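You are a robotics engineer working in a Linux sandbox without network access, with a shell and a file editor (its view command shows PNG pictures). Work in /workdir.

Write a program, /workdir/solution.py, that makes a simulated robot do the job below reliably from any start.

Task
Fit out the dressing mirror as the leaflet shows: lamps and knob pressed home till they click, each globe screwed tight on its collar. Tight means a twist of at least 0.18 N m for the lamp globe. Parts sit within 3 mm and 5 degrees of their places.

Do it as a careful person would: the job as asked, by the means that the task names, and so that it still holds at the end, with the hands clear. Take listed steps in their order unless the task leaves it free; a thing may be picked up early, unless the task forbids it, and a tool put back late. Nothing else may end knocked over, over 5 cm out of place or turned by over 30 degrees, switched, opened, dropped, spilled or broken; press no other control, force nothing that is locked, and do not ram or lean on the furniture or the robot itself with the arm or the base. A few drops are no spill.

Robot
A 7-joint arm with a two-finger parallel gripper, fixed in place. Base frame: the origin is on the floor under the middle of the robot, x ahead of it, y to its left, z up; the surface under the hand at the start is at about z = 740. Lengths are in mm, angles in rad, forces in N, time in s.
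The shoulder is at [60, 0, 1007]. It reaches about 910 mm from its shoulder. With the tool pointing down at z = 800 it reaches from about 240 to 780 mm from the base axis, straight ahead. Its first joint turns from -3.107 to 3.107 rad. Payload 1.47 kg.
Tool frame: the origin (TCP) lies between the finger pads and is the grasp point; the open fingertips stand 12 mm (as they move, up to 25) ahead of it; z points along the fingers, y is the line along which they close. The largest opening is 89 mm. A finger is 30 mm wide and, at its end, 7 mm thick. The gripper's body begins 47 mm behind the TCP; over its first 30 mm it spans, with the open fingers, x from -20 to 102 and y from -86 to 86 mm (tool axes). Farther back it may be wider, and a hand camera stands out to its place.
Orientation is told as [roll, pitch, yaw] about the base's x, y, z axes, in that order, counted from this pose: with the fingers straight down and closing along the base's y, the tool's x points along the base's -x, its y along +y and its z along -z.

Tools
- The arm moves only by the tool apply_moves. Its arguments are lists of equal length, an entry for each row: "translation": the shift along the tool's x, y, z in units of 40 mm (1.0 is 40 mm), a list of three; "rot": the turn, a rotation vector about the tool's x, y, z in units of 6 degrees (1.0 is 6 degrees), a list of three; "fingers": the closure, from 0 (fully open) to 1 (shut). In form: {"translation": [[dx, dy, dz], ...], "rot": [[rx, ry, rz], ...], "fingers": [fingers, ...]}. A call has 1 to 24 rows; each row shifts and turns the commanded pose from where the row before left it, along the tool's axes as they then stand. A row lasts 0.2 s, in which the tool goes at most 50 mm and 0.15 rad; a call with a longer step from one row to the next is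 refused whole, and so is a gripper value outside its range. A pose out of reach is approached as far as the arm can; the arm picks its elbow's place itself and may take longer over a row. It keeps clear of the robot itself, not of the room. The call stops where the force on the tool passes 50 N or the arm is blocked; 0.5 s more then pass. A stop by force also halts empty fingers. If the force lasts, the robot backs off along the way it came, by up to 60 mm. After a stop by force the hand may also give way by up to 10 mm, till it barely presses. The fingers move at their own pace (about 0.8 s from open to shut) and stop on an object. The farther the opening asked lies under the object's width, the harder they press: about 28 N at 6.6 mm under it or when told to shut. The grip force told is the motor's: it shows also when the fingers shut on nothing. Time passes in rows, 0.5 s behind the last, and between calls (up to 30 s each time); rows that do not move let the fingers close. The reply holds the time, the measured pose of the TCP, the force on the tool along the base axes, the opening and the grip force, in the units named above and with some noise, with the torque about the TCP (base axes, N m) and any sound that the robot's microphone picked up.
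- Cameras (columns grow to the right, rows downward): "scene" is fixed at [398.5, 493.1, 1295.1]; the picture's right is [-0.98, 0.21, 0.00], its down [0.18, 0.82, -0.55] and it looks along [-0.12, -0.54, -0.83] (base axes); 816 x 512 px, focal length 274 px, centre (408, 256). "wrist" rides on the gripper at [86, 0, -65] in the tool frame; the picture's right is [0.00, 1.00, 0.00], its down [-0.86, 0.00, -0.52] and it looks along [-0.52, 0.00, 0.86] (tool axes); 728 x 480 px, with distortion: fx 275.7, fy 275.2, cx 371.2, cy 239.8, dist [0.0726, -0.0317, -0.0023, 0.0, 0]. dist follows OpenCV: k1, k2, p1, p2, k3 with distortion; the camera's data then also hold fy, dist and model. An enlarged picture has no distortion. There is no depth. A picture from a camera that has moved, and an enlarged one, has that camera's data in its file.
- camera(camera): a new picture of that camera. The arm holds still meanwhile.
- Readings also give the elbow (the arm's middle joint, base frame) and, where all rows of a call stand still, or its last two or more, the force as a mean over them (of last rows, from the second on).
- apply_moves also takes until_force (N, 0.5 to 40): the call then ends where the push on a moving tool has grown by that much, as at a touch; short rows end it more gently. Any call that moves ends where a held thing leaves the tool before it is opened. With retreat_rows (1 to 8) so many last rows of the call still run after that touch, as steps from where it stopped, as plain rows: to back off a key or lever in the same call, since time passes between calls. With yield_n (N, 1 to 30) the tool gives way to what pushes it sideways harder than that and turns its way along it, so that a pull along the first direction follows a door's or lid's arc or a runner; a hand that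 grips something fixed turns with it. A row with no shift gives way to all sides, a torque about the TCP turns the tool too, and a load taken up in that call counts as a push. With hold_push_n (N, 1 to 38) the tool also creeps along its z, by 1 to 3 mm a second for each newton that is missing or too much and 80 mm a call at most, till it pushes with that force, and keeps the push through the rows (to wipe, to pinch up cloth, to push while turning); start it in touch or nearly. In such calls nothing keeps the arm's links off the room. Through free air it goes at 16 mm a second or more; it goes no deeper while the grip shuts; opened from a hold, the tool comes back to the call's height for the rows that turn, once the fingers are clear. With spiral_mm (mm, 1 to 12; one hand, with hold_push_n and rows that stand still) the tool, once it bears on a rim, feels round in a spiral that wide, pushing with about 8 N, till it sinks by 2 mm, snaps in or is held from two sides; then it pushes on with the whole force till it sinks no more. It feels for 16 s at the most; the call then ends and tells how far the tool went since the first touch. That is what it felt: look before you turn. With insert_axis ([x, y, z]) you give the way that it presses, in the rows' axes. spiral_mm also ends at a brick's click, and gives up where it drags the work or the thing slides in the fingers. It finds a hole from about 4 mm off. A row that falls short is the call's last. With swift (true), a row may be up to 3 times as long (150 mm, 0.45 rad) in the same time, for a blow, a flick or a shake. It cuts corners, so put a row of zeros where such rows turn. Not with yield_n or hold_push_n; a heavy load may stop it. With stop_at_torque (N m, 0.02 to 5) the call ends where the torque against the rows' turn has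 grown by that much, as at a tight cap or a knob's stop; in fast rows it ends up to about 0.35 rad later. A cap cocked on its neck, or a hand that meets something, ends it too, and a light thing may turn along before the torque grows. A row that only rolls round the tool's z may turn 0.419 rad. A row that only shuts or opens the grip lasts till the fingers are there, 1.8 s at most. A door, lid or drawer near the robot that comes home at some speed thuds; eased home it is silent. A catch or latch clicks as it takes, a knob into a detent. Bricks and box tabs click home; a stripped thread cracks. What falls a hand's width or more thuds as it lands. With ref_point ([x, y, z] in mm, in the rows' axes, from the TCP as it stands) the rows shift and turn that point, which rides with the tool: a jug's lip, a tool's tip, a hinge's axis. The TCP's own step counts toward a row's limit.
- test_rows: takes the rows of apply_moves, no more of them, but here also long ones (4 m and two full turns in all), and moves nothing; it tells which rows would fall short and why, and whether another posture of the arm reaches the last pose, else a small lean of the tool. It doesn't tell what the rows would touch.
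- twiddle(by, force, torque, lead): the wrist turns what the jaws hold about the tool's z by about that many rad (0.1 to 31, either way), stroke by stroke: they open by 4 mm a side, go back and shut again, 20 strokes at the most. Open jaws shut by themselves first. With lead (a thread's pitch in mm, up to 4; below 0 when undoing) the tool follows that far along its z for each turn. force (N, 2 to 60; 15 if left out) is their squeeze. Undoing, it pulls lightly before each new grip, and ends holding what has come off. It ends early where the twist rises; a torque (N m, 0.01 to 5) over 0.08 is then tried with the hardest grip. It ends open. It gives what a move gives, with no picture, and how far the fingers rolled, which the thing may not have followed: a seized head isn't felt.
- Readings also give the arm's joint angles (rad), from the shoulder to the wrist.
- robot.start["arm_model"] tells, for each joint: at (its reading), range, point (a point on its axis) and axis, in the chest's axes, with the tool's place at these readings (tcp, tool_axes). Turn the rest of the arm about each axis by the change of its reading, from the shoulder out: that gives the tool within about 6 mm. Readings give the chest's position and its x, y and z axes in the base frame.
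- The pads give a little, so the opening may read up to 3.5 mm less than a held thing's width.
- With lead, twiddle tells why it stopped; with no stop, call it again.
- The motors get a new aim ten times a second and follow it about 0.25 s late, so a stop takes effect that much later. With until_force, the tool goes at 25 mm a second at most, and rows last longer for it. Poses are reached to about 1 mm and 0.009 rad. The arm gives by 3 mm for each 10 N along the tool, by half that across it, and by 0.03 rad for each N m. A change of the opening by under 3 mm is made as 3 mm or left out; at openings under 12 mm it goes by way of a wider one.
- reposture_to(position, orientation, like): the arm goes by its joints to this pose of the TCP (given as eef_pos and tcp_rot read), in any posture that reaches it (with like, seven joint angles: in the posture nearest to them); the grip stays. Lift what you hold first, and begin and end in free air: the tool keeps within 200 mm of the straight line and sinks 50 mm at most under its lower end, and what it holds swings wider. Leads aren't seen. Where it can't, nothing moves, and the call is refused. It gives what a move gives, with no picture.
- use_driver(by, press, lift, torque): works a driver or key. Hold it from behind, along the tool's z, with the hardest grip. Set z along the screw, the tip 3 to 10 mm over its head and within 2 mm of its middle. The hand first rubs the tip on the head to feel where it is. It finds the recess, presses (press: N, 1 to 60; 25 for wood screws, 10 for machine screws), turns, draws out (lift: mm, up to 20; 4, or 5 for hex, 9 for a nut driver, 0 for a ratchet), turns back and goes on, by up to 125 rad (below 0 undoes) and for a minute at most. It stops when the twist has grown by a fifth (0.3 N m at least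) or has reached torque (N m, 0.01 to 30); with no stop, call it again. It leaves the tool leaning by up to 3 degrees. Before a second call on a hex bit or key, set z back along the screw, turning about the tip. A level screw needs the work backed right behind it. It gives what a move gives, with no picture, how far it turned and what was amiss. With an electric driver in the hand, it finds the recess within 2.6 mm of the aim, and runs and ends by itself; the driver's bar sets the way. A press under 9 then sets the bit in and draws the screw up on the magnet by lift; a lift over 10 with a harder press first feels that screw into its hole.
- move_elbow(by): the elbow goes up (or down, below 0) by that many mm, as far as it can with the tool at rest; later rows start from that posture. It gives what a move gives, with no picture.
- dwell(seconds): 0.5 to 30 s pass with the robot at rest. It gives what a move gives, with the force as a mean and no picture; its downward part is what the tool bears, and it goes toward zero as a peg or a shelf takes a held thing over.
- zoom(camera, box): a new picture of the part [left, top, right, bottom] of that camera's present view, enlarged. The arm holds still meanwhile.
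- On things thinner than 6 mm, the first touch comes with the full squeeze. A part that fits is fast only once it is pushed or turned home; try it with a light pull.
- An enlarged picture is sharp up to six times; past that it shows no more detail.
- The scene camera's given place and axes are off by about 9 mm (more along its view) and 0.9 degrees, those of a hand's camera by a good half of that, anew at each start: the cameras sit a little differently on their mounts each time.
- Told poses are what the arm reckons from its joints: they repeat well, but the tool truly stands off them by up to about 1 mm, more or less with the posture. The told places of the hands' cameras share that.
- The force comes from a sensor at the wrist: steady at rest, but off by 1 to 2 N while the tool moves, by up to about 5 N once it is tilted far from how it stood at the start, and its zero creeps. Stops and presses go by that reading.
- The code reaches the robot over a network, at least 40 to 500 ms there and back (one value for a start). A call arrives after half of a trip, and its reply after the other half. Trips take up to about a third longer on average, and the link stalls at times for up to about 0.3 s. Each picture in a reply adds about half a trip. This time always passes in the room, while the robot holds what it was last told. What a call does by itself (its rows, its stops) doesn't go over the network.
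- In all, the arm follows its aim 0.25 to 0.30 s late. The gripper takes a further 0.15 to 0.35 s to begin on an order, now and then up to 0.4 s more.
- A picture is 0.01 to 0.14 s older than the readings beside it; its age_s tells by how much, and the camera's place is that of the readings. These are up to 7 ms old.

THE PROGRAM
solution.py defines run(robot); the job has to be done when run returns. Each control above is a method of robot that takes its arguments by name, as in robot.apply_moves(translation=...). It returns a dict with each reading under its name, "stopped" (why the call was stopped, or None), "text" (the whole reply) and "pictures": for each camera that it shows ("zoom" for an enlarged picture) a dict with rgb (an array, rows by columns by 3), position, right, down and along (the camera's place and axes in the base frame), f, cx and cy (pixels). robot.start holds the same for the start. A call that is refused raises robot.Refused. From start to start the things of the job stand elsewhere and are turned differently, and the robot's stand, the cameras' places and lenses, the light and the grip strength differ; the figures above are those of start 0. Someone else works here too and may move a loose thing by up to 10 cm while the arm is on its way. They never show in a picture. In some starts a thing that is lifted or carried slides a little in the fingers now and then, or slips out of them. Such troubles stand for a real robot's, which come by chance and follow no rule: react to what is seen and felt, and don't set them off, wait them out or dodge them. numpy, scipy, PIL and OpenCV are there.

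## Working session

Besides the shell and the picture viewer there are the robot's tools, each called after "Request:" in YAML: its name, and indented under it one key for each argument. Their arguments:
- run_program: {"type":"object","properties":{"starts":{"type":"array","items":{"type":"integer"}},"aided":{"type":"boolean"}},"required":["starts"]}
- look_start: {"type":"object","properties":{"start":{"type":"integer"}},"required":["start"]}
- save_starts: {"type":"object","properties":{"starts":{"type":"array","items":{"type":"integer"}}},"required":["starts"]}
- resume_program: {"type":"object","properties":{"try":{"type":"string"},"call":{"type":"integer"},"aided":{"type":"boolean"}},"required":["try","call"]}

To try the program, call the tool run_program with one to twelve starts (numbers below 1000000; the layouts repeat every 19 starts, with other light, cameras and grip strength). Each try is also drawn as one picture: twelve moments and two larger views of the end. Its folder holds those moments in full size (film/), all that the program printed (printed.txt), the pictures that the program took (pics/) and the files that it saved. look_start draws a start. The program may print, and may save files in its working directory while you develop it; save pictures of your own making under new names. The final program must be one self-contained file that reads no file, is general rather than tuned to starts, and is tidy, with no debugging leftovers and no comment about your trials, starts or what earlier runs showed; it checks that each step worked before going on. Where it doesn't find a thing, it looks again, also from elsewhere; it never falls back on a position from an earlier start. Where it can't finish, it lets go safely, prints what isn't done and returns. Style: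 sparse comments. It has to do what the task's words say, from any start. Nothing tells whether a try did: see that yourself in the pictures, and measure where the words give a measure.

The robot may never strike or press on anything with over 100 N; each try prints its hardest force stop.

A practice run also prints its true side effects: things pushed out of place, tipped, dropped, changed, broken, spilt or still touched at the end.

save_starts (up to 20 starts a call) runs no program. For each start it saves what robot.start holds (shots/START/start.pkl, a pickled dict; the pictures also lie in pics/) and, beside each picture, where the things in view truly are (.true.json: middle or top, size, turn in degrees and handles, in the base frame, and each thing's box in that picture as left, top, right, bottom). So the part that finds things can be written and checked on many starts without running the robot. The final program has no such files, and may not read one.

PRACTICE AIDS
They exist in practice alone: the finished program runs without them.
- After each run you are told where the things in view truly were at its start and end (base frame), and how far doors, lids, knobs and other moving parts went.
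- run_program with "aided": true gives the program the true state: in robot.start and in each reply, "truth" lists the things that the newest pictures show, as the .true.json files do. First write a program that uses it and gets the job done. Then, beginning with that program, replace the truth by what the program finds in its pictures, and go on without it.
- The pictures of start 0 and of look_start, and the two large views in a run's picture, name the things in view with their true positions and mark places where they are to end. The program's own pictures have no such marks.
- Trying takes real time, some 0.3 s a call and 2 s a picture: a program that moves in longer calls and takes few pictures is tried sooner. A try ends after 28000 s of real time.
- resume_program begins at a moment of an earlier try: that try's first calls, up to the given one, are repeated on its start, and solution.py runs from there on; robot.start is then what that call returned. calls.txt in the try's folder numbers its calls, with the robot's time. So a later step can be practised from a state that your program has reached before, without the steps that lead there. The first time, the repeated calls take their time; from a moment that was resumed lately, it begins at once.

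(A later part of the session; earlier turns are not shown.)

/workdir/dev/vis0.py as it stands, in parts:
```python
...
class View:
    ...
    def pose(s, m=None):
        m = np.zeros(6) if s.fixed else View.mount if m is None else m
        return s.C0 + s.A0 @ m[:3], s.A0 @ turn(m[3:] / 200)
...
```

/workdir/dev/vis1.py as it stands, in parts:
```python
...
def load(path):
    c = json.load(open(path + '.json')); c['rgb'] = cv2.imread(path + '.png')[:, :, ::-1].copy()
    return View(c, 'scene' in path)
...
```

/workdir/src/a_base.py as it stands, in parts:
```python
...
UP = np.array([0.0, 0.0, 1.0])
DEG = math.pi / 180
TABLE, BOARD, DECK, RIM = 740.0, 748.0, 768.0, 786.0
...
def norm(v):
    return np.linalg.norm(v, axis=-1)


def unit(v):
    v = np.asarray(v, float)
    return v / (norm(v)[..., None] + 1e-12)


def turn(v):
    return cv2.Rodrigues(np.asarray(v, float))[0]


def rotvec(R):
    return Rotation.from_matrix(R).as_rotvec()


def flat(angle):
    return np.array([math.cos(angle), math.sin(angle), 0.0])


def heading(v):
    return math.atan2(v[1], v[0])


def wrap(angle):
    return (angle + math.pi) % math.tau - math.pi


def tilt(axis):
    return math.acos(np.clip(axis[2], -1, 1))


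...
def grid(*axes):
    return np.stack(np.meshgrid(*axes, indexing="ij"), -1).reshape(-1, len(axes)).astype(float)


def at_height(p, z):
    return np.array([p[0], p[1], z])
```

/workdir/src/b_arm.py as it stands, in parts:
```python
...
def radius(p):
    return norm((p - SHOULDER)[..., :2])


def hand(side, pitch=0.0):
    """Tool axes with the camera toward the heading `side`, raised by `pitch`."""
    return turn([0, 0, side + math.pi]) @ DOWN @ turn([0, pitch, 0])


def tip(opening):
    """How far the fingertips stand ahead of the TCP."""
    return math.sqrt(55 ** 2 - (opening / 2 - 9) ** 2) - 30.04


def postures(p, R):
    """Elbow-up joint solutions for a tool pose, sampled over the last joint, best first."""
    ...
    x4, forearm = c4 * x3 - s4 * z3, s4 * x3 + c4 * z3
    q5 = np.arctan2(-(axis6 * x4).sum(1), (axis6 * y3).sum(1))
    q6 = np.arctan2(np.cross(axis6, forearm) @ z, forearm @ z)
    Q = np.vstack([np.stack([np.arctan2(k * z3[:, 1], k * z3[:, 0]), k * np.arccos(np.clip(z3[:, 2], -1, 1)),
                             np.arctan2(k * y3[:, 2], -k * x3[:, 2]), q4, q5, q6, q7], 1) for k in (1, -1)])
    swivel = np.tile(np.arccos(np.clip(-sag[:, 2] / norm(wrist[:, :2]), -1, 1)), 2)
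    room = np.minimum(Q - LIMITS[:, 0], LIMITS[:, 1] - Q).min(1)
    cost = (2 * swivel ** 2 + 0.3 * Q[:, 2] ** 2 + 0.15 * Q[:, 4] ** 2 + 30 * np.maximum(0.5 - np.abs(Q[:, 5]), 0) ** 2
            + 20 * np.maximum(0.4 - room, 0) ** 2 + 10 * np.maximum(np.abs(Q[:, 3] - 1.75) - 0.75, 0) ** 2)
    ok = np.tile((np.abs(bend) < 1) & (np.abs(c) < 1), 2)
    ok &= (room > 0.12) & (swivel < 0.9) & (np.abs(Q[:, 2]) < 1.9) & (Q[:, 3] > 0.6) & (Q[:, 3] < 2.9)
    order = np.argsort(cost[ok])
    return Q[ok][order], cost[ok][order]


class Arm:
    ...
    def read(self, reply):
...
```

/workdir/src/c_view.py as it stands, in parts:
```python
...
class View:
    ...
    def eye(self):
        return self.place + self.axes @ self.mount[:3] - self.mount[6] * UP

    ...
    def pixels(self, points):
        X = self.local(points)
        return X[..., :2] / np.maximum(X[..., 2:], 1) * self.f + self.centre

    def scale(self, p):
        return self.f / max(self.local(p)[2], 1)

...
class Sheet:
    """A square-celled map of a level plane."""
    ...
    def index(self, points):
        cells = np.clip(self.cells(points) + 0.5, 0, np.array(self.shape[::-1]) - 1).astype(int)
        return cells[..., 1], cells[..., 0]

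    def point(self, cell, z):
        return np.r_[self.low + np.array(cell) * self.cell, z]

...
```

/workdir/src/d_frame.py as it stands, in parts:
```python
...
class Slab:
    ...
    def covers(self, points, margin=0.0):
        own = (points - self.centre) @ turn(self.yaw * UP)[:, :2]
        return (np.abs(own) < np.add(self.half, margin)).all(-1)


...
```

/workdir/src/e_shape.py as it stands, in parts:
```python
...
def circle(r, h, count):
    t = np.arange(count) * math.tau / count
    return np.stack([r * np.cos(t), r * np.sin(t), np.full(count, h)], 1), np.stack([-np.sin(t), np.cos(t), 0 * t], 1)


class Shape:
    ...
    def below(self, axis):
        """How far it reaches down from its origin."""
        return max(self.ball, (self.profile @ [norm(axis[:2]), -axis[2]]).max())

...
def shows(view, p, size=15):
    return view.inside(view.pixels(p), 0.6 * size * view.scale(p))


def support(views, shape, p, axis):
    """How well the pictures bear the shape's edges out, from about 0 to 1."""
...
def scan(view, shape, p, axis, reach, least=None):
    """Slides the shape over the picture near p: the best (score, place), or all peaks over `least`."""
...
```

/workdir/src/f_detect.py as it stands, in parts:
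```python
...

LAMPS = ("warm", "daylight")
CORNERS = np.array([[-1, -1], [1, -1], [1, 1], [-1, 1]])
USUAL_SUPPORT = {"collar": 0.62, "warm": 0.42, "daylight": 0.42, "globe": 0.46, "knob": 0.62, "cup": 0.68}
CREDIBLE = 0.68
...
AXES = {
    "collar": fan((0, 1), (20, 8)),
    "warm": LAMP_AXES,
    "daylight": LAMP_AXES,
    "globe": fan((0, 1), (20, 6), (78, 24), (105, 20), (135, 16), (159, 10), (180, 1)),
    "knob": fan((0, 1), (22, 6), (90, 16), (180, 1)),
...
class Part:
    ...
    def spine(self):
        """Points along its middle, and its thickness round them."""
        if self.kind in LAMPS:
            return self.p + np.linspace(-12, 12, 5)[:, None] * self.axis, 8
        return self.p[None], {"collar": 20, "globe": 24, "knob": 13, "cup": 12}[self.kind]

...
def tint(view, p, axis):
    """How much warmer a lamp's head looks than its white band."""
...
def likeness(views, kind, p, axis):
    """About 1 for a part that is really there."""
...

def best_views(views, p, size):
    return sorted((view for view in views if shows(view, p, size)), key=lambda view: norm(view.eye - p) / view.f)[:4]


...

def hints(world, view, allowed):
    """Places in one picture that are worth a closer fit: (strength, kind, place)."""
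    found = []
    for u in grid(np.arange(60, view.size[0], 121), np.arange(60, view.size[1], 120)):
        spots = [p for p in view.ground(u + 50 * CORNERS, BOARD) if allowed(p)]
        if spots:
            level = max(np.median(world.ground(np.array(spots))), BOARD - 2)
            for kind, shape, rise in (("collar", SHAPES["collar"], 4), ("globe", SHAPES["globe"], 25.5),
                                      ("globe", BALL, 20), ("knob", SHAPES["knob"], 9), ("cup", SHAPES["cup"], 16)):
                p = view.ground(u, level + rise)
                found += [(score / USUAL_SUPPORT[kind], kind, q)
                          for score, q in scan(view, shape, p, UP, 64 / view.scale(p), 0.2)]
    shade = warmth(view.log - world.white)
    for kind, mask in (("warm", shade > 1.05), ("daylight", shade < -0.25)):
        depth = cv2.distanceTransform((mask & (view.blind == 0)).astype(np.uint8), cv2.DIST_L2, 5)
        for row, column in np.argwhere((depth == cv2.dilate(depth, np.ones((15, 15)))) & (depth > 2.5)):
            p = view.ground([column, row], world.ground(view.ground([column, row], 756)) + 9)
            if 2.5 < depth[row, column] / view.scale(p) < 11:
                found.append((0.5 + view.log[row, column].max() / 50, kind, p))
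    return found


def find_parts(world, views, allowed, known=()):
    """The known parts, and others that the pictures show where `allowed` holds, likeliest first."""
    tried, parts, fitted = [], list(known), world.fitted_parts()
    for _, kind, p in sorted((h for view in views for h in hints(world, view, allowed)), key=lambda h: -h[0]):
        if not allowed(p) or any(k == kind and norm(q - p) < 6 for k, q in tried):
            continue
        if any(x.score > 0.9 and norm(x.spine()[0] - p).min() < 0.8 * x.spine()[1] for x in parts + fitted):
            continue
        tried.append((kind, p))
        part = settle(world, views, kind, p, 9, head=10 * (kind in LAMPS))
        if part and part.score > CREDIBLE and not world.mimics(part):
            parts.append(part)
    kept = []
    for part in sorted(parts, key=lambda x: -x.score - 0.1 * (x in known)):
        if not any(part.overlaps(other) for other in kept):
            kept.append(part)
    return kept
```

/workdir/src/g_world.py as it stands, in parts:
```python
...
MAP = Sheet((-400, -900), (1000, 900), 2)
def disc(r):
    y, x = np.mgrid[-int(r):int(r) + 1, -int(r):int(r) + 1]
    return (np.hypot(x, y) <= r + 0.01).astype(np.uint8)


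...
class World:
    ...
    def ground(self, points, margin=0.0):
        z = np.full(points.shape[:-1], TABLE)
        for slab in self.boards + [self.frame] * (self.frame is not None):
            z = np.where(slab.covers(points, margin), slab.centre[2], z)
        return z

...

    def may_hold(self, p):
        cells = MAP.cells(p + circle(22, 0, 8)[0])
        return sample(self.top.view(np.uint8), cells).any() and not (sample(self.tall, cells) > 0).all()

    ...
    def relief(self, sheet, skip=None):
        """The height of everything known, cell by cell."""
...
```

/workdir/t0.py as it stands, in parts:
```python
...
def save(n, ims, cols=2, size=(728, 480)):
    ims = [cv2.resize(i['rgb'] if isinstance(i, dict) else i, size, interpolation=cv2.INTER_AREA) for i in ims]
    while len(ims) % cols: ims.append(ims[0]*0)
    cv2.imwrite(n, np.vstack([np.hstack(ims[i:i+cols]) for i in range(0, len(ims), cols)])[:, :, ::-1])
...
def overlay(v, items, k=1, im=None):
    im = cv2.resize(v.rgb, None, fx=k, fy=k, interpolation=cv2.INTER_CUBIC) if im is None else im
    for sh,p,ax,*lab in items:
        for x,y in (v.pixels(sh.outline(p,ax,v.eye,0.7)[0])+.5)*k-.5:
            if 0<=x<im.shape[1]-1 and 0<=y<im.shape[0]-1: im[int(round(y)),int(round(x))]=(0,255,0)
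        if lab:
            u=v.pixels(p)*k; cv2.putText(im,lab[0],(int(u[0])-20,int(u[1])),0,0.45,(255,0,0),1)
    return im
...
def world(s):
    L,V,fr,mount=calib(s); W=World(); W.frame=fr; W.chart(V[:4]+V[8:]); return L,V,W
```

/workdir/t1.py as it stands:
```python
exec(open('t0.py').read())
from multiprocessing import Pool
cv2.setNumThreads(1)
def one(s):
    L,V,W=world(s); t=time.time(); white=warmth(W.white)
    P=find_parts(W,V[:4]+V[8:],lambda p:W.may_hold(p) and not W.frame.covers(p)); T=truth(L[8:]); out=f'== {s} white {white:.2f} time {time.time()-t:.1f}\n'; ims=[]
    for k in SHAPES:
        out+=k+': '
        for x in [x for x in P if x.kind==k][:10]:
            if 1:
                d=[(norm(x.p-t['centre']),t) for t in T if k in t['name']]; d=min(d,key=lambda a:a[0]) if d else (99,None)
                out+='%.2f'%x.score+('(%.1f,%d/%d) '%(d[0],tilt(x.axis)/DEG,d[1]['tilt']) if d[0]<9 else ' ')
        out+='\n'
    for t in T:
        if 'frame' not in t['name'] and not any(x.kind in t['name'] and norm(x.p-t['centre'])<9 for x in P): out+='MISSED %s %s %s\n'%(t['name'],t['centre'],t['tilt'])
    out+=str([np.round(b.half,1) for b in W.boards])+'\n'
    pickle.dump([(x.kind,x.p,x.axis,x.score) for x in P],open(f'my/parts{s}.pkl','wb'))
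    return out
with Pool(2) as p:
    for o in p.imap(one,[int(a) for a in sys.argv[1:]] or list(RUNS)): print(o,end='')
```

View /workdir/my/o.png

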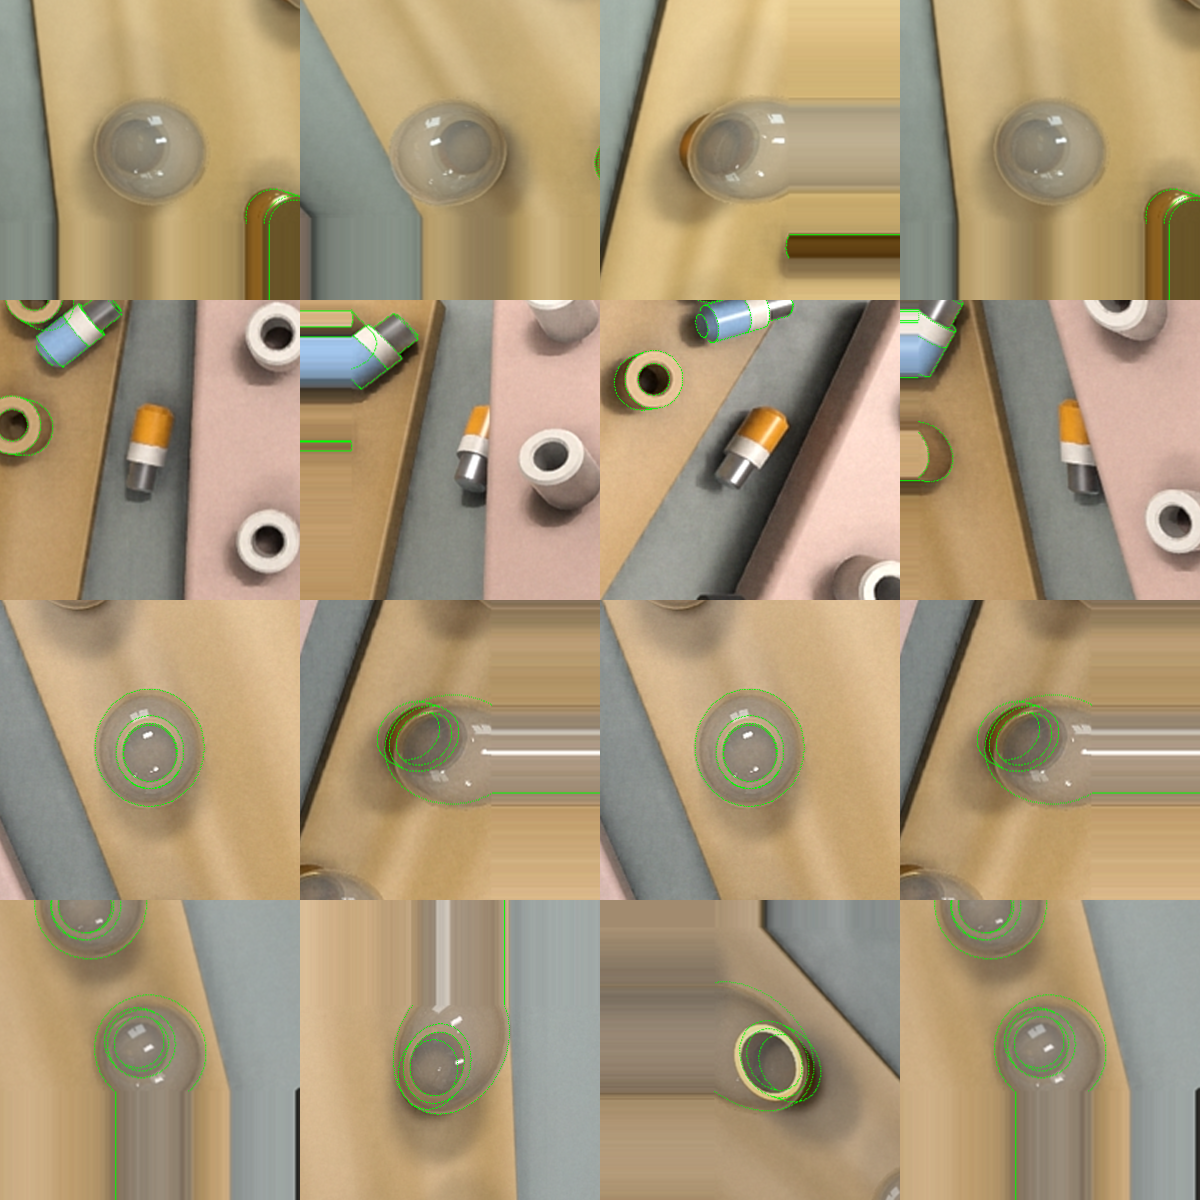

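```bash
cd /workdir; python3 - <<'E'
s=open('/workdir/src/f_detect.py').read()
a=s.index('def best_views'); b=s.index('def hints')
s=s[:a]+'''def best_views(world, views, p, size):
    views = [view for view in views if shows(view, p, size) and not world.hides(p, view.eye)]
    return sorted(views, key=lambda view: norm(view.eye - p) / view.f)[:4]


def settle(world, views, kind, p, reach, axes=None, head=0):
    """The best fitting part of that kind whose middle, or the point `head` up its axis, is near p."""
    shape, free = SHAPES[kind], kind != "cup"
    views = best_views(world, views, p, shape.size)
    if not views:
        return None
    guesses = [(score, q, axis) for axis in axes or AXES[kind]
               for score, q in scan(views[0], shape, p - head * axis, axis, reach)]
    fits = []
    for _, q, axis in guesses[:1] + sorted(guesses[1:], key=lambda guess: -guess[0])[:4 if kind in LAMPS else 2]:
        q, axis = fit(views[:1], shape, q, axis, free, 1, (2.5, 1.5, 1))
        levels = world.levels(q, shape.size)
        q = max((views[0].ground(views[0].pixels(q), level + shape.below(axis)) for level in levels),
                key=lambda q: support(views, shape, q, axis))
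        q, axis = fit(views, shape, q, axis, free, 1, (2, 1.5, 1, 0.7, 0.5, 0.4))
        part = Part(kind, q, axis, likeness(views, kind, q, axis))
        part.score -= 0.06 * max(min(abs(part.bottom - level) for level in levels) - 3, 0)
        fits.append(part)
    return max(fits, key=lambda part: part.score, default=None)


'''+s[b:]
open('/workdir/src/f_detect.py','w').write(s)
s=open('/workdir/src/g_world.py').read()
s=s.replace('''    def may_hold(self, p):''','''    def hides(self, p, eye):
        """Whether the frame stands between a point beside it and the eye."""
        edge = p + (eye - p) * max(DECK - p[2], 0) / (eye[2] - p[2])
        return self.frame.covers(edge, 2) and not self.frame.covers(p)

    def may_hold(self, p):''')
open('/workdir/src/g_world.py','w').write(s)
E
cat > src/h_plan.py <<'E'
# ---------------------------------------------------------------- planning

WIDTHS = {"collar": 40.0, "warm": 16.0, "daylight": 16.0, "globe": 47.0, "knob": 26.0}
FLANKS = {"collar": (-4, 3.6), "warm": (-6.5, 15.5), "daylight": (-6.5, 15.5), "knob": (-9, 7.5)}
LAMP_LENGTH = 37.0
PITCHES = np.array([0, -12, 12, -25, 25, 38, -35, 50, 60]) * DEG
SEATING_PITCH = {"collar": (-26, 40), "warm": (-26, 67), "daylight": (-26, 67), "globe": (-15, 27), "knob": (-26, 40)}
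LAYING_PITCH = (-36, 63)
HOVER = 45.0
REGRASP = 12.0


def box(low, high, pace):
    """Points on the faces of a box."""
    points = grid(*(np.linspace(a, b, 1 + math.ceil((b - a) / pace)) for a, b in zip(low, high)))
    return points[((points == low) | (points == high)).any(1)]


FINGER = box((-15, 0, 0), (15, 7, 15), 5)
FINGER = np.vstack([FINGER[(FINGER[:, 2] < 15) | (np.abs(FINGER[:, 0]) == 15)], grid([-15, 0, 15], [0, 7], np.arange(20, 66, 7))])
BODY = np.vstack([box((-38, -86, -100), (38, 86, -47), 18), box((38, -48, -95), (102, 48, -54), 18),
                  box((-70, -50, -175), (60, 50, -110), 25)] + [circle(r, z, 36)[0] for r, z in ((110, -205), (131, -247))])


def fingers(opening):
    x, y, back = FINGER.T
    y = opening / 2 + y * (1 + back / 14)
    return np.vstack([np.stack([x, way * y, tip(opening) - back], 1) for way in (-1, 1)])


class Relief:
    """Heights of the surroundings, widened by a margin."""

    def __init__(self, sheet, heights, margin):
        self.sheet, self.heights = sheet, cv2.dilate(heights, disc(margin / sheet.cell))

    def depth(self, points):
        """How far the deepest of the points lies under the surface."""
        return (self.heights[self.sheet.index(points)] - points[..., 2]).max(-1)


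def skyline(world, margin, skip=None):
    sheet = Sheet((-400, -900), (1100, 1000), 4)
    return Relief(sheet, world.relief(sheet, skip), margin)


def close_ups(world, p, margins, skip=None):
    sheet = Sheet(p - 110, p + 110, 0.75)
    heights = world.relief(sheet, skip)
    return [Relief(sheet, heights, margin) for margin in margins]


def strain(p, R, rises=(0, HOVER)):
    """How awkward it is for the arm to come down to a pose; infinite out of reach."""
    return 0.3 * max(min(postures(p + rise * UP, R)[1], default=np.inf) for rise in rises)


def upright_pitch(axis):
    """The pitch of the hand that stands an axis, given in tool axes, upright."""
    return math.atan2(axis[0], -axis[2])


def aligned(axis, goal):
    across = np.cross(axis, goal)
    return turn(unit(across) * math.atan2(norm(across), axis @ goal))


def regrasps(kind, axis):
    """How often a part that is held with this axis has to be laid down and taken anew."""
    pitch = upright_pitch(axis) / DEG
    low, high = SEATING_PITCH[kind]
    if abs(axis[1]) < 0.2 and low <= pitch <= high:
        return 0
    gap = abs(wrap((pitch - np.mean(LAYING_PITCH)) * DEG)) / DEG - np.ptp(LAYING_PITCH) / 2
    return 1 if kind in LAMPS or (gap <= 0 and abs(axis[1]) < 0.2) else 2 + max(gap - 78, 0) / 30


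def bare_pin(held, pad):
    """How much of a held lamp's lower end stands clear of the fingers, for one or several places of its middle."""
    offsets = pad - held.p[..., None, :]
    along = offsets @ held.axis
    return np.where(norm(offsets) ** 2 - along ** 2 < 14 ** 2, along, 99).min(-1) + LAMP_LENGTH / 2


@dataclass
class Grasp:
    cost: float
    p: np.ndarray
    R: np.ndarray
    width: float
    opening: float


def attitudes(part):
    """Hand axes in which the fingers can close on a part: (axes, width between the fingers, cost)."""
    slant, facing, width = tilt(part.axis), heading(part.axis), WIDTHS[part.kind]
    sides = [facing, facing + math.pi]
    if slant < 30 * DEG and part.kind != "globe":
        base = aligned(UP, part.axis if slant > 3 * DEG else UP)
        found = [(base @ hand(side, pitch), width) for side in sides + list(np.arange(36) * 10 * DEG) for pitch in PITCHES]
    else:
        if part.kind == "globe":
            sides += [side for side in np.arange(36) * 10 * DEG if abs(part.axis @ flat(side + math.pi / 2)) < 0.3]
        found = [(hand(side, pitch + shift), width) for side in sides for pitch in PITCHES
                 for shift in {0, (slant - math.pi / 2) * (part.kind in LAMPS and pitch == PITCHES[3])}]
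        if part.kind in LAMPS and abs(part.axis[2]) < 0.4:
            ends = [hand(facing + way * math.pi / 2, pitch) for way in (-1, 1) for pitch in PITCHES]
            found += [(aligned(R[:, 1], part.axis * np.sign(R[:, 1] @ part.axis)) @ R, LAMP_LENGTH) for R in ends]
    for R, width in found:
        axis = part.axis @ R
        cost = REGRASP * regrasps(part.kind, axis) + 2 * R[2, 0] ** 2 + 25 * R[2, 1] ** 2 + 2 * (width != WIDTHS[part.kind])
        yield R, width, cost + 4 * sum(norm(rotvec(R.T @ failed)) < 0.3 for failed in part.failed)


def plan_grasp(world, part, like=None):
    """The best way to take a part, or None."""
    around = skyline(world, 12, part)
    rooms = list(zip((5.0, 3.5, 2.2, 1.5), close_ups(world, part.p, (5, 2.5, 1.1, 0), part), (0, 1, 3, 7)))
    options = [(cost + (0 if like is None else 3 * min(norm(rotvec(like.T @ R)), 1)), R, width)
               for R, width, cost in attitudes(part)]
    best = None
    for base, R, width in sorted(options, key=lambda option: option[0]):
        if best and base >= best.cost:
            break
        middle = part.p - R[:, 2] * (tip(width) - 6)
        base += strain(middle, R)
        axis = part.axis @ R
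        if part.kind == "globe" or width != WIDTHS[part.kind]:
            contact = circle(7 if part.kind == "globe" else 4.5, 0, 12)[0][:, [0, 2, 1]]
        else:
            contact = np.linspace(*FLANKS[part.kind], 12)[:, None] * axis
        way = unit(UP - R[2, 1] * R[:, 1])
        row = middle + np.arange(-26, 26.1, 1.5)[:, None] * np.cross(R[:, 1], way)
        body_rise = around.depth(row[:, None] + BODY @ R.T) + 6 if base < np.inf else None
        for gap, room, penalty in rooms:
            if base + penalty >= (best.cost if best else np.inf):
                break
            swept = np.vstack([fingers(width + 2 * gap), fingers(width)]) @ R.T
            rise = np.maximum(np.maximum(room.depth(row[:, None] + swept) + 1.5, body_rise), -14)
            places = row[:, None] + (rise[:, None] + [0, 1, 2, 4, 6, 8, 10, 13])[..., None] * way / way[2]
            held = Part(part.kind, (part.p - places) @ R, axis)
            touch = held.p[..., None, :] + contact
            inside = np.minimum(15 - np.abs(touch[..., 0]), tip(width) - touch[..., 2])
            share = np.clip(inside / 2, 0, 1).mean(-1)
            cost = 5 * (1 - share) + 20 * np.maximum(0.5 - share, 0) + np.where(share < 0.25, np.inf, 0)
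            cost += (touch[..., 0].mean(-1) / (20 if part.kind in LAMPS else 6)) ** 2 + 0.02 * inside.mean(-1)
            if part.kind in LAMPS and not regrasps(part.kind, axis):
                pin = bare_pin(held, pad_rim(width))
                cost += np.where(pin < (14 if tilt(part.axis) < 0.5 else 6.5), REGRASP + 1, 0.5 * np.maximum(9 - pin, 0))
            i = np.unravel_index(cost.argmin(), cost.shape)
            if base + penalty + cost[i] < (best.cost if best else np.inf):
                best = Grasp(base + penalty + cost[i], places[i], R, width, width + 2 * gap)
    return best


def pad_rim(width):
    edge = np.linspace(-15, 15, 21)
    return np.vstack([np.stack([edge, 0 * edge + width / 2, 0 * edge + tip(width)], 1)]
                     + [np.stack([0 * edge + x, 0 * edge + width / 2, tip(width) - 15 + edge], 1) for x in (-15, 15)])


def shortfall(around, room, p, R, width):
    """How far the hand has to stay above a pose, and be able to open there."""
    swept = np.vstack([fingers(width), fingers(width + 10)])
    return max(0, room.depth(p + swept @ R.T) + 1, around.depth(p + BODY @ R.T) + 6)


def plan_seating(world, held, width, goal, like=None):
    """The hand's pose that brings a held part upright to `goal`, or as near above it as there is room; or None."""
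    around, (room,) = skyline(world, 12), close_ups(world, goal, (1,))
    sides = np.arange(24) * 15 * DEG if like is None else [heading(like[:, 0])]
    poses = []
    for side in sides:
        R = hand(side, upright_pitch(held.axis))
        R = aligned(R @ held.axis, UP) @ R
        p = goal - R @ held.p
        rise = shortfall(around, room, p, R, width)
        crowding = max(0, around.depth(p + BODY @ R.T) + 25) / 10
        poses.append((strain(p, R, (0, 80)) + rise + crowding, p + rise * UP, R))
    cost, p, R = min(poses, key=lambda pose: pose[0])
    return (p, R) if cost < np.inf else None


def unrest(kind, axis):
    """The cost of laying a part down with this axis."""
    slant = tilt(axis) / DEG
    if kind in LAMPS:
        return 4 * abs(slant - 90)
    if kind == "globe":
        return min(2 * slant, REGRASP + max(slant - 78, 0) / 8 + 2 * max(78 - slant, 0))
    return min(2 * slant, REGRASP + 3 * abs(slant - 90), 2 * REGRASP + 3 * (180 - slant))


def free_spots(world, near):
    """Level, roomy places within easy reach, best first."""
    heights = world.relief(MAP)
    rough = (cv2.dilate(heights, disc(2)) - cv2.erode(heights, disc(2)) > 1) | (heights > BOARD + 1) | ~world.top
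    room = cv2.distanceTransform((~rough).astype(np.uint8), cv2.DIST_L2, 5) * MAP.cell
    rim = cv2.distanceTransform(world.top.astype(np.uint8), cv2.DIST_L2, 5) * MAP.cell
    places = MAP.points(0)
    merit = (np.minimum(room, 75) + 0.5 * np.minimum(rim, 130) - ((radius(places) - 520) / 22) ** 2
             - 0.03 * norm(places - at_height(near, 0)) - 1000 * (room < 28))
    spots = []
    while len(spots) < 3 and merit.max() > -500:
        cell = np.unravel_index(merit.argmax(), merit.shape)
        spots.append(at_height(places[cell], heights[cell]))
        merit[norm(places - places[cell]) < 70] = -1000
    return spots


def plan_laying(world, held, width, near):
    """The hand's pose that lays a held part on a free spot, well placed for the next grasp; or None."""
    pitch = min(np.arange(LAYING_PITCH[0], LAYING_PITCH[1], 0.5) * DEG,
                key=lambda pitch: unrest(held.kind, hand(0, pitch) @ held.axis) + pitch ** 2)
    around, poses = skyline(world, 12), []
    for rank, spot in enumerate(free_spots(world, near)):
        room, = close_ups(world, spot, (4,))
        for side in np.arange(12) * 30 * DEG:
            R = hand(side, pitch)
            if tilt(R @ held.axis) < 20 * DEG:
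                R = aligned(R @ held.axis, UP) @ R
            part = Part(held.kind, spot + (held.shape.below(R @ held.axis) + 0.3) * UP, R @ held.axis)
            p = part.p - R @ held.p
            rise = shortfall(around, room, p, R, width)
            poses.append((strain(p, R) + rise + 0.7 * rank, p + rise * UP, R, part))
    poses = sorted((pose for pose in poses if pose[0] < np.inf), key=lambda pose: pose[0])[:16]

    def total(pose):
        grasp = plan_grasp(world, pose[3])
        return pose[0] + (grasp.cost if grasp else 100)

    if poses and tilt(poses[0][3].axis) > 20 * DEG:
        poses.sort(key=total)
    return poses[0][1:3] if poses else None


E
python3 - <<'E'
s=open('/workdir/src/b_arm.py').read()
s=s.replace('''            + 20 * np.maximum(0.4 - room, 0) ** 2 + 10 * np.maximum(np.abs(Q[:, 3] - 1.75) - 0.75, 0) ** 2)''','''            + 20 * np.maximum(0.4 - room, 0) ** 2 + 14 * np.maximum(np.abs(Q[:, 3] - 1.7) - 0.75, 0) ** 2
            + 20 * np.maximum(-0.15 - Q[:, 1], 0) ** 2)''')
open('/workdir/src/b_arm.py','w').write(s)
E
time OMP_NUM_THREADS=1 python3 t1.py 0 2 4 5 9 12 13 | grep -v "^cup\|array"
```

```text
== 0 white 0.08 time 30.0
collar: 1.08(2.4,12/15) 1.07(1.2,0/0) 1.05(1.6,1/0) 1.03(1.5,18/18) 1.01(1.0,1/0) 1.00(1.5,0/0) 
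warm: 1.13(0.6,90/90) 1.05(1.9,90/90) 0.93 0.74(2.1,90/90) 
daylight: 1.20(1.2,90/90) 
globe: 1.50(1.1,158/159) 1.17 1.14(1.6,0/0) 1.08(1.3,0/0) 0.95 0.85(0.6,1/0) 
knob: 1.08 
MISSED daylight lamp capsule [691.0, 338.0, 748.0] 90
== 2 white 0.03 time 35.2
collar: 1.12(1.3,12/14) 1.07(0.8,16/16) 1.06(1.0,2/0) 1.06(1.1,1/0) 0.91(1.0,0/0) 
warm: 1.31(0.5,90/90) 1.04 1.01(0.6,90/90) 0.99(0.5,90/90) 
daylight: 1.03(0.3,90/90) 0.88(0.7,89/90) 
globe: 1.47(0.5,1/0) 1.45 1.28(0.5,0/0) 1.09(1.3,1/0) 0.90 0.89(1.1,0/0) 
knob: 1.09 0.93 
MISSED lamp collar [175.0, 559.0, 752.0] 0
== 4 white 0.10 time 25.3
collar: 1.06(0.3,13/14) 1.04(0.8,14/14) 0.99(0.6,0/0) 0.98(1.0,1/0) 0.97(0.9,1/0) 0.86(2.5,6/0) 
warm: 1.30(0.7,90/90) 1.18(0.8,90/90) 1.12 1.08(0.8,90/90) 
daylight: 1.07(0.4,89/90) 1.05(1.2,90/90) 
globe: 1.35(1.3,0/0) 1.23 1.03(0.8,0/0) 1.02 0.93(1.2,0/0) 0.84(0.9,76/78) 
knob: 1.12 0.78 0.75 
== 5 white 0.05 time 27.8
collar: 1.06(1.2,1/0) 1.02(1.0,1/0) 1.02(1.3,14/14) 0.98(0.8,0/0) 0.97(0.9,1/0) 0.92(1.1,5/0) 
warm: 1.12(0.6,101/102) 1.08(1.2,93/90) 1.05(0.8,90/90) 1.00 
daylight: 1.11(0.7,89/90) 1.11(1.4,2/0) 
globe: 1.27 1.25 1.19(1.0,1/0) 0.99(0.8,77/77) 0.86(0.9,0/0) 0.83(1.1,1/0) 
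knob: 1.02 
== 9 white 0.04 time 34.0
collar: 1.07(0.6,13/14) 1.06(1.0,16/16) 1.04(0.7,19/21) 1.03(1.1,1/0) 1.03(1.7,2/0) 1.01(1.1,24/24) 
warm: 1.14(1.5,90/90) 1.10(1.2,90/90) 1.09 1.05(1.2,88/90) 
daylight: 1.12(0.9,90/90) 0.95(0.9,89/90) 
globe: 1.35(0.7,0/0) 1.25 1.04(0.9,0/0) 1.02 0.97(1.5,1/0) 0.96(0.9,1/0) 0.70 
knob: 1.11 0.82 
== 12 white 0.08 time 30.1
collar: 1.07(0.6,0/0) 1.06(0.5,13/14) 1.04(0.7,2/0) 1.04(2.0,2/0) 1.03(1.1,0/0) 1.02(0.6,1/0) 
warm: 1.26(0.9,90/90) 1.08 1.06(0.6,90/90) 
daylight: 1.11(0.5,102/103) 1.08(0.7,89/90) 
globe: 1.22 1.09(0.6,0/0) 0.98(1.2,0/0) 0.95(1.1,1/0) 0.88(1.2,0/0) 0.76 
knob: 0.95 
MISSED warm lamp capsule [350.0, 541.0, 748.0] 90
== 13 white 0.02 time 26.3
collar: 1.10(2.5,14/16) 1.05(3.4,9/0) 1.04(1.5,1/0) 1.04(1.2,0/0) 1.02(1.1,0/0) 1.01(1.4,0/0) 
warm: 1.24(1.5,90/90) 1.21(4.8,90/90) 1.10 1.04(1.4,90/90) 
daylight: 1.10(1.3,100/101) 0.97(1.0,89/90) 
globe: 1.41 1.26(0.9,0/0) 1.21 1.20(1.4,1/0) 1.17(0.9,0/0) 1.00(1.2,0/0) 
knob: 1.08 0.69 
real	2m7.076s
user	3m45.749s
sys	0m1.177s
```

```bash
cd /workdir; python3 - <<'E'
s=open('/workdir/src/f_detect.py').read()
s=s.replace('''        if any(x.score > 0.9 and norm(x.spine()[0] - p).min() < 0.8 * x.spine()[1] for x in parts + fitted):
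''','''        if any(x.score > 0.9 and norm(x.spine()[0] - p).min() < 0.8 * x.spine()[1]
               and x.shape.size >= SHAPES[kind].size - 4 for x in parts + fitted):
''')
s=s.replace("key=lambda x: -x.score - 0.1 * (x in known)","key=lambda x: -x.score - 0.1 * (x in known) + 0.25 * (x.kind == \"knob\")")
open('/workdir/src/f_detect.py','w').write(s)
E
cat > t6.py <<'E'
exec(open('t0.py').read())
ims=[]
for s,k0,p in ((0,'daylight',[691,338,748]),(0,'warm',[713,407,748]),(13,'collar',None),(13,'warm',[247,671,756])):
    L,V,W=world(s); VV=V[:4]+V[8:]
    if p is None:
        P=pickle.load(open(f'my/parts{s}.pkl','rb')); p=[x[1] for x in P if x[0]=='collar'][1]
    p=np.array(p,float); vs=best_views(W,VV,p,20)[:4]; x=settle(W,VV,k0,p,6); print(s,x,[(round(support([v],x.shape,x.p,x.axis),2),round(tint(v,x.p,x.axis),2),round(v.scale(p),1)) for v in vs])
    for v in (vs*4)[:4]:
        k=300/(90*v.scale(p)); im=overlay(v,[(x.shape,x.p,x.axis)],k); u=(v.pixels(p)+.5)*k
        ims.append(cv2.getRectSubPix(im,(300,300),(float(u[0]),float(u[1]))))
save('my/o.png',ims,4,(300,300))
E
python3 t6.py | cut -c1-1500 | sed 's/np.float[0-9]*//g'
```

```text
0 Part(kind='daylight', p=array([692.36, 336.93, 747.29]), axis=array([-0.35,  0.94, -0.04]), score=(0.7805381969664817), failed=()) [((0.37), (-0.39), (1.5)), ((0.33), (-0.39), (1.4)), ((0.25), (-0.38), (1.5))]
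0 Part(kind='warm', p=array([713.04, 404.98, 748.6 ]), axis=array([ 0.49, -0.87, -0.  ]), score=(0.7344802259230926), failed=()) [((0.29), (1.15), (1.5)), ((0.31), (1.07), (1.3))]
13 Part(kind='collar', p=array([126.91, 547.95, 755.71]), axis=array([0.  , 0.18, 0.98]), score=(1.0537987761584122), failed=()) [((0.65), (0.0), (1.5))]
13 Part(kind='warm', p=array([246.02, 670.11, 756.4 ]), axis=array([ 0.53, -0.85, -0.  ]), score=(1.0381977648392748), failed=()) [((0.27), (1.08), (1.5)), ((0.57), (1.27), (1.5))]
```

View /workdir/my/o.png

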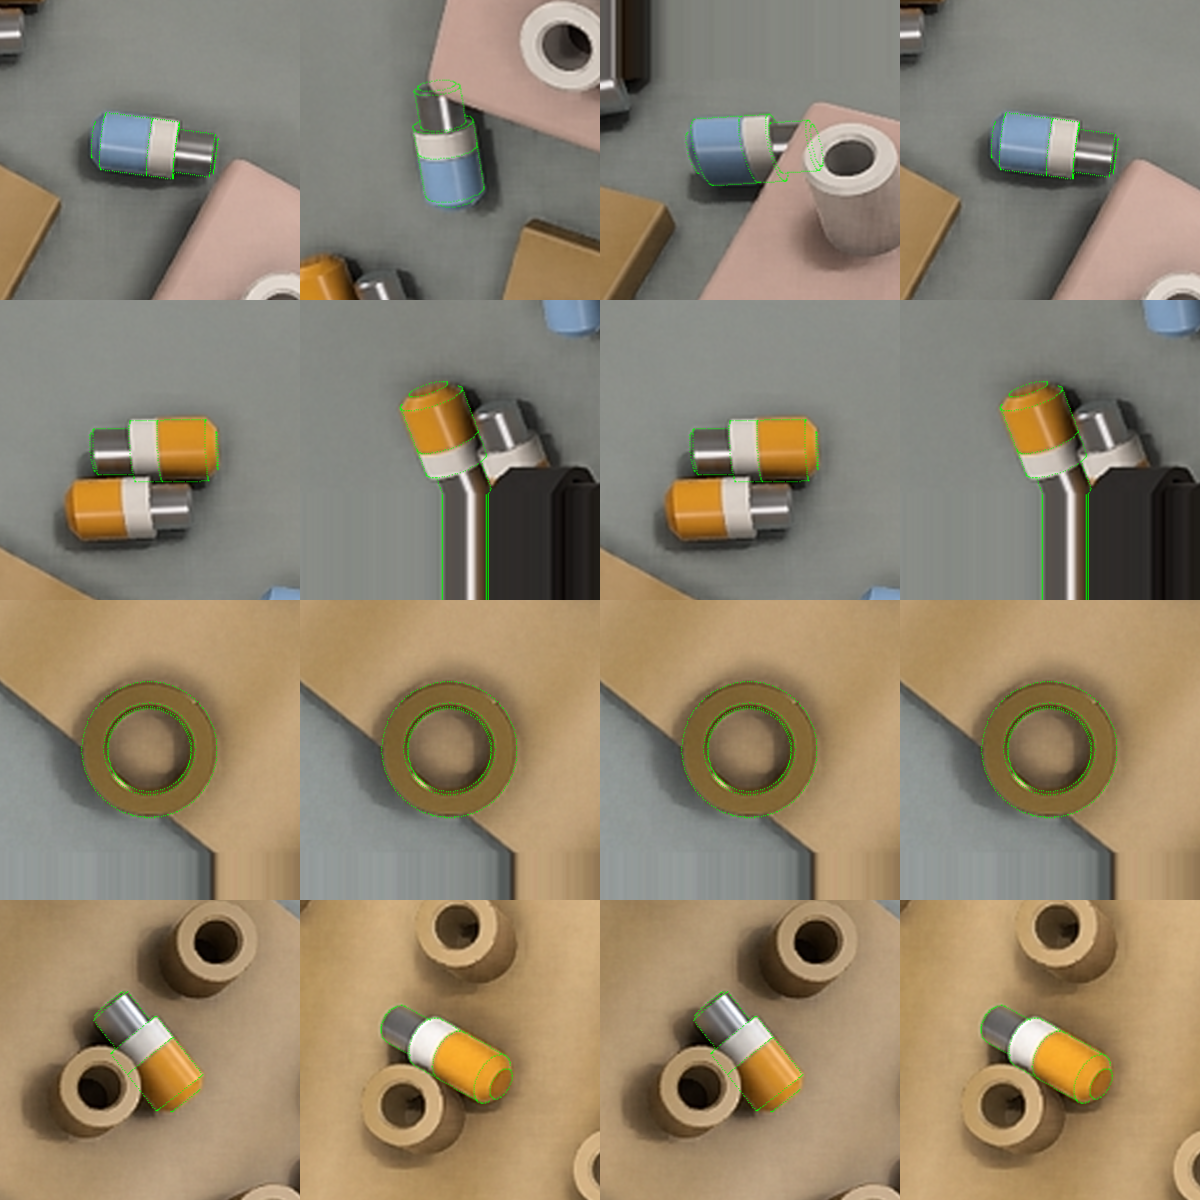

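```bash
cd /workdir; sed -i 's/"warm": 0.42, "daylight": 0.42, "globe": 0.46/"warm": 0.36, "daylight": 0.36, "globe": 0.46/' src/f_detect.py; OMP_NUM_THREADS=1 python3 t1.py 0 2 4 5 9 12 13 | grep "MISS\|^warm\|^day\|^knob"; cat > t7.py <<'E'
exec(open('t0.py').read())
from multiprocessing import Pool
cv2.setNumThreads(1)
def one(s):
    L,V,W=world(s); W.parts=[Part(*x) for x in pickle.load(open(f'my/parts{s}.pkl','rb'))]; out=f'== {s}\n'; t=time.time(); n=0
    for kind,N in (('collar',6),('warm',4),('daylight',2),('globe',6),('knob',1)):
        P=[x for x in W.parts if x.kind==kind][:N]; out+=kind+': '
        for x in P:
            g=plan_grasp(W,x); n+=1
            if g is None: out+='NONE(%d,%d r%d t%d) '%(*x.p[:2],radius(x.p),tilt(x.axis)/DEG); continue
            out+='[c%.1f p%d o%.0f'%(g.cost,math.asin(g.R[2,0])/DEG,g.opening-g.width)+(' r%d t%d w%d'%(radius(x.p),tilt(x.axis)/DEG,g.width) if g.cost>6 else '')+'] '
        out+='\n'
        W.parts=[x for x in W.parts if x.kind!=kind]
    return out+'%.2f s each\n'%((time.time()-t)/n)
with Pool(2) as p:
    for o in p.imap(one,[int(a) for a in sys.argv[1:]]): print(o,end='')
E
OMP_NUM_THREADS=1 python3 t7.py 0 2 4 5 9 12 13
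```

```text
warm: 1.32(0.6,90/90) 1.23(1.9,90/90) 1.09 0.86(2.1,90/90) 
daylight: 1.40(1.2,90/90) 0.73(1.0,85/90) 
knob: 1.08 
warm: 1.53(0.5,90/90) 1.22 1.18(0.6,90/90) 1.15(0.5,90/90) 
daylight: 1.20(0.3,90/90) 1.02(0.7,89/90) 
knob: 
warm: 1.52(0.7,90/90) 1.37(0.8,90/90) 1.30 1.25(0.8,90/90) 
daylight: 1.24(0.4,89/90) 1.22(1.2,90/90) 
knob: 1.12 0.78 0.75 
warm: 1.30(0.6,101/102) 1.26(1.2,93/90) 1.22(0.8,90/90) 1.16 
daylight: 1.30(0.7,89/90) 1.30(1.4,2/0) 
knob: 1.02 
warm: 1.33(1.5,90/90) 1.28(1.2,90/90) 1.27 1.22(1.2,88/90) 
daylight: 1.31(0.9,90/90) 1.11(0.9,89/90) 
knob: 1.11 0.82 
warm: 1.47(0.9,90/90) 1.26 1.24(0.6,90/90) 
daylight: 1.30(0.5,102/103) 1.26(0.7,89/90) 
knob: 0.95 
MISSED warm lamp capsule [350.0, 541.0, 748.0] 90
warm: 1.45(1.5,90/90) 1.41(4.8,90/90) 1.28 1.21(1.4,90/90) 
daylight: 1.29(1.3,100/101) 1.13(1.0,89/90) 
knob: 1.08 0.69 
== 0
collar: [c2.7 p0 o7] [c1.9 p0 o10] [c1.4 p0 o10] [c3.0 p8 o10] [c1.6 p0 o10] [c1.3 p0 o10] 
warm: [c15.4 p0 o7 r493 t90 w37] [c21.8 p37 o7 r751 t90 w37] NONE(576,338 r617 t90) [c16.2 p11 o7 r768 t90 w37] 
daylight: [c13.0 p0 o7 r698 t90 w16] [c23.5 p-11 o7 r716 t85 w37] 
globe: [c24.5 p-25 o10 r513 t158 w47] [c0.2 p0 o10] [c0.2 p0 o10] [c0.2 p0 o10] [c0.2 p0 o10] [c0.3 p-12 o10] 
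knob: [c0.8 p0 o10] 
0.28 s each
== 2
collar: [c3.5 p0 o7] [c1.1 p-8 o10] [c2.1 p0 o10] [c1.4 p0 o10] [c6.0 p0 o7 r664 t0 w40] [c0.6 p2 o10] 
warm: [c5.7 p-24 o7] [c20.2 p-11 o4 r729 t90 w37] [c13.9 p0 o7 r708 t90 w16] [c16.2 p11 o7 r721 t90 w37] 
daylight: [c15.2 p-11 o10 r723 t90 w37] [c3.7 p-24 o10] 
globe: [c0.2 p0 o10] [c24.9 p-35 o10 r775 t159 w47] [c0.2 p0 o10] [c0.2 p0 o10] [c0.2 p0 o10] [c0.2 p0 o10] 
knob: 
0.24 s each
== 4
collar: [c3.1 p25 o10] [c0.2 p2 o10] [c1.7 p0 o10] [c1.5 p0 o10] [c1.8 p0 o10] [c1.4 p5 o10] 
warm: [c5.5 p-24 o7] [c6.8 p-24 o7 r633 t90 w16] [c17.5 p0 o7 r681 t90 w37] [c14.0 p12 o10 r735 t90 w16] 
daylight: [c10.0 p-35 o4 r587 t89 w16] [c16.2 p24 o10 r816 t90 w37] 
globe: [c0.2 p0 o10] [c0.2 p0 o10] [c0.2 p0 o10] [c0.2 p0 o10] [c0.2 p0 o10] [c12.5 p-24 o10 r662 t76 w47] 
knob: [c1.1 p0 o10] 
0.26 s each
== 5
collar: [c1.6 p0 o10] [c1.4 p0 o10] [c1.4 p-2 o10] [c1.6 p0 o10] [c1.8 p0 o10] [c2.1 p-6 o10] 
warm: [c3.7 p-35 o10] [c13.3 p0 o10 r709 t93 w16] [c17.9 p37 o10 r670 t90 w16] [c14.4 p12 o10 r447 t101 w16] 
daylight: [c12.3 p-12 o10 r747 t89 w16] [c1.0 p0 o10] 
globe: [c24.5 p-24 o10 r653 t158 w47] [c0.2 p0 o10] [c0.2 p0 o10] [c12.7 p-25 o10 r617 t77 w47] [c0.2 p-12 o10] [c0.2 p0 o10] 
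knob: [c1.2 p0 o10] 
0.29 s each
== 9
collar: [c0.3 p1 o10] NONE(96,684 r685 t16) [c3.2 p8 o10] [c1.7 p0 o10] [c1.0 p0 o10] [c2.1 p0 o10] 
warm: [c12.5 p-24 o3 r699 t90 w16] [c15.8 p11 o10 r770 t90 w37] [c18.5 p37 o7 r513 t89 w37] [c3.7 p-25 o10] 
daylight: [c14.9 p24 o10 r779 t90 w16] [c26.9 p-11 o3 r633 t89 w37] 
globe: [c0.2 p0 o10] [c0.2 p0 o10] [c0.2 p0 o10] [c0.2 p0 o10] [c0.2 p0 o10] [c0.2 p0 o10] 
knob: [c1.1 p0 o10] 
0.27 s each
== 12
collar: [c1.6 p0 o10] [c2.1 p11 o10] [c1.7 p0 o10] [c0.9 p0 o10] [c1.5 p0 o10] [c1.7 p0 o10] 
warm: [c14.6 p24 o10 r807 t90 w16] [c13.8 p0 o7 r705 t90 w16] [c15.8 p-24 o10 r764 t90 w37] 
daylight: [c12.6 p12 o10 r765 t102 w16] [c16.4 p0 o7 r667 t89 w37] 
globe: [c0.2 p0 o10] [c0.2 p0 o10] [c0.2 p0 o10] [c0.2 p0 o10] [c0.2 p0 o10] [c25.0 p38 o10 r800 t109 w47] 
knob: [c1.7 p-23 o10] 
0.27 s each
== 13
collar: [c3.8 p10 o7] [c0.3 p2 o10] [c1.3 p0 o10] [c1.7 p0 o10] [c1.4 p0 o10] [c1.7 p0 o10] 
warm: [c14.9 p-11 o10 r755 t90 w37] [c18.2 p24 o7 r799 t90 w37] [c23.8 p0 o3 r680 t89 w37] [c14.1 p0 o10 r695 t90 w37] 
daylight: [c13.7 p12 o10 r599 t100 w16] [c13.1 p0 o10 r694 t89 w16] 
globe: [c0.2 p0 o10] [c0.2 p0 o10] [c0.2 p0 o10] [c0.2 p0 o10] [c0.2 p0 o10] [c0.2 p0 o10] 
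knob: [c1.0 p0 o10] 
0.25 s each
```

```bash
cd /workdir; cat > t6.py <<'E'
exec(open('t0.py').read())
ims=[]
for s,p in ((0,[576,338,748]),(9,[96,684,750]),(2,None),(9,'d')):
    L,V,W=world(s); VV=V[:4]+V[8:]; P=pickle.load(open(f'my/parts{s}.pkl','rb'))
    if p is None: print([(x[0],x[1].round(),round(x[3],2)) for x in P if x[0] in('collar','globe','cup') and x[3]<0.95]); p=[600,190,757]
    if p=='d': p=min([x[1] for x in P if x[0]=='daylight'],key=radius)
    p=np.array(p,float); vs=best_views(W,VV,p,20)[:2]
    for v in (vs*4)[:2]:
        k=450/(130*v.scale(p)); im=overlay(v,[(SHAPES[k_],p_,a,k_) for k_,p_,a,sc in P if norm(p_-p)<80],k); u=(v.pixels(p)+.5)*k
        for b in W.boards+[W.frame]: cv2.polylines(im,[np.int32([(v.pixels(b.point(c*np.array(b.half),b.centre[2]))+.5)*k for c in CORNERS])],True,(0,0,255))
        ims.append(cv2.getRectSubPix(im,(450,450),(float(u[0]),float(u[1]))))
save('my/o.png',ims,4,(450,450))
E
python3 t6.py | cut -c1-1500 | sed 's/np.float[0-9]*//g'
```

```text
[('collar', array([307., 616., 752.]), (0.91)), ('globe', array([610., 118., 766.]), (0.9)), ('globe', array([568., 266., 774.]), (0.89)), ('collar', array([175., 559., 755.]), (0.85)), ('globe', array([584., 199., 777.]), (0.7))]
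```

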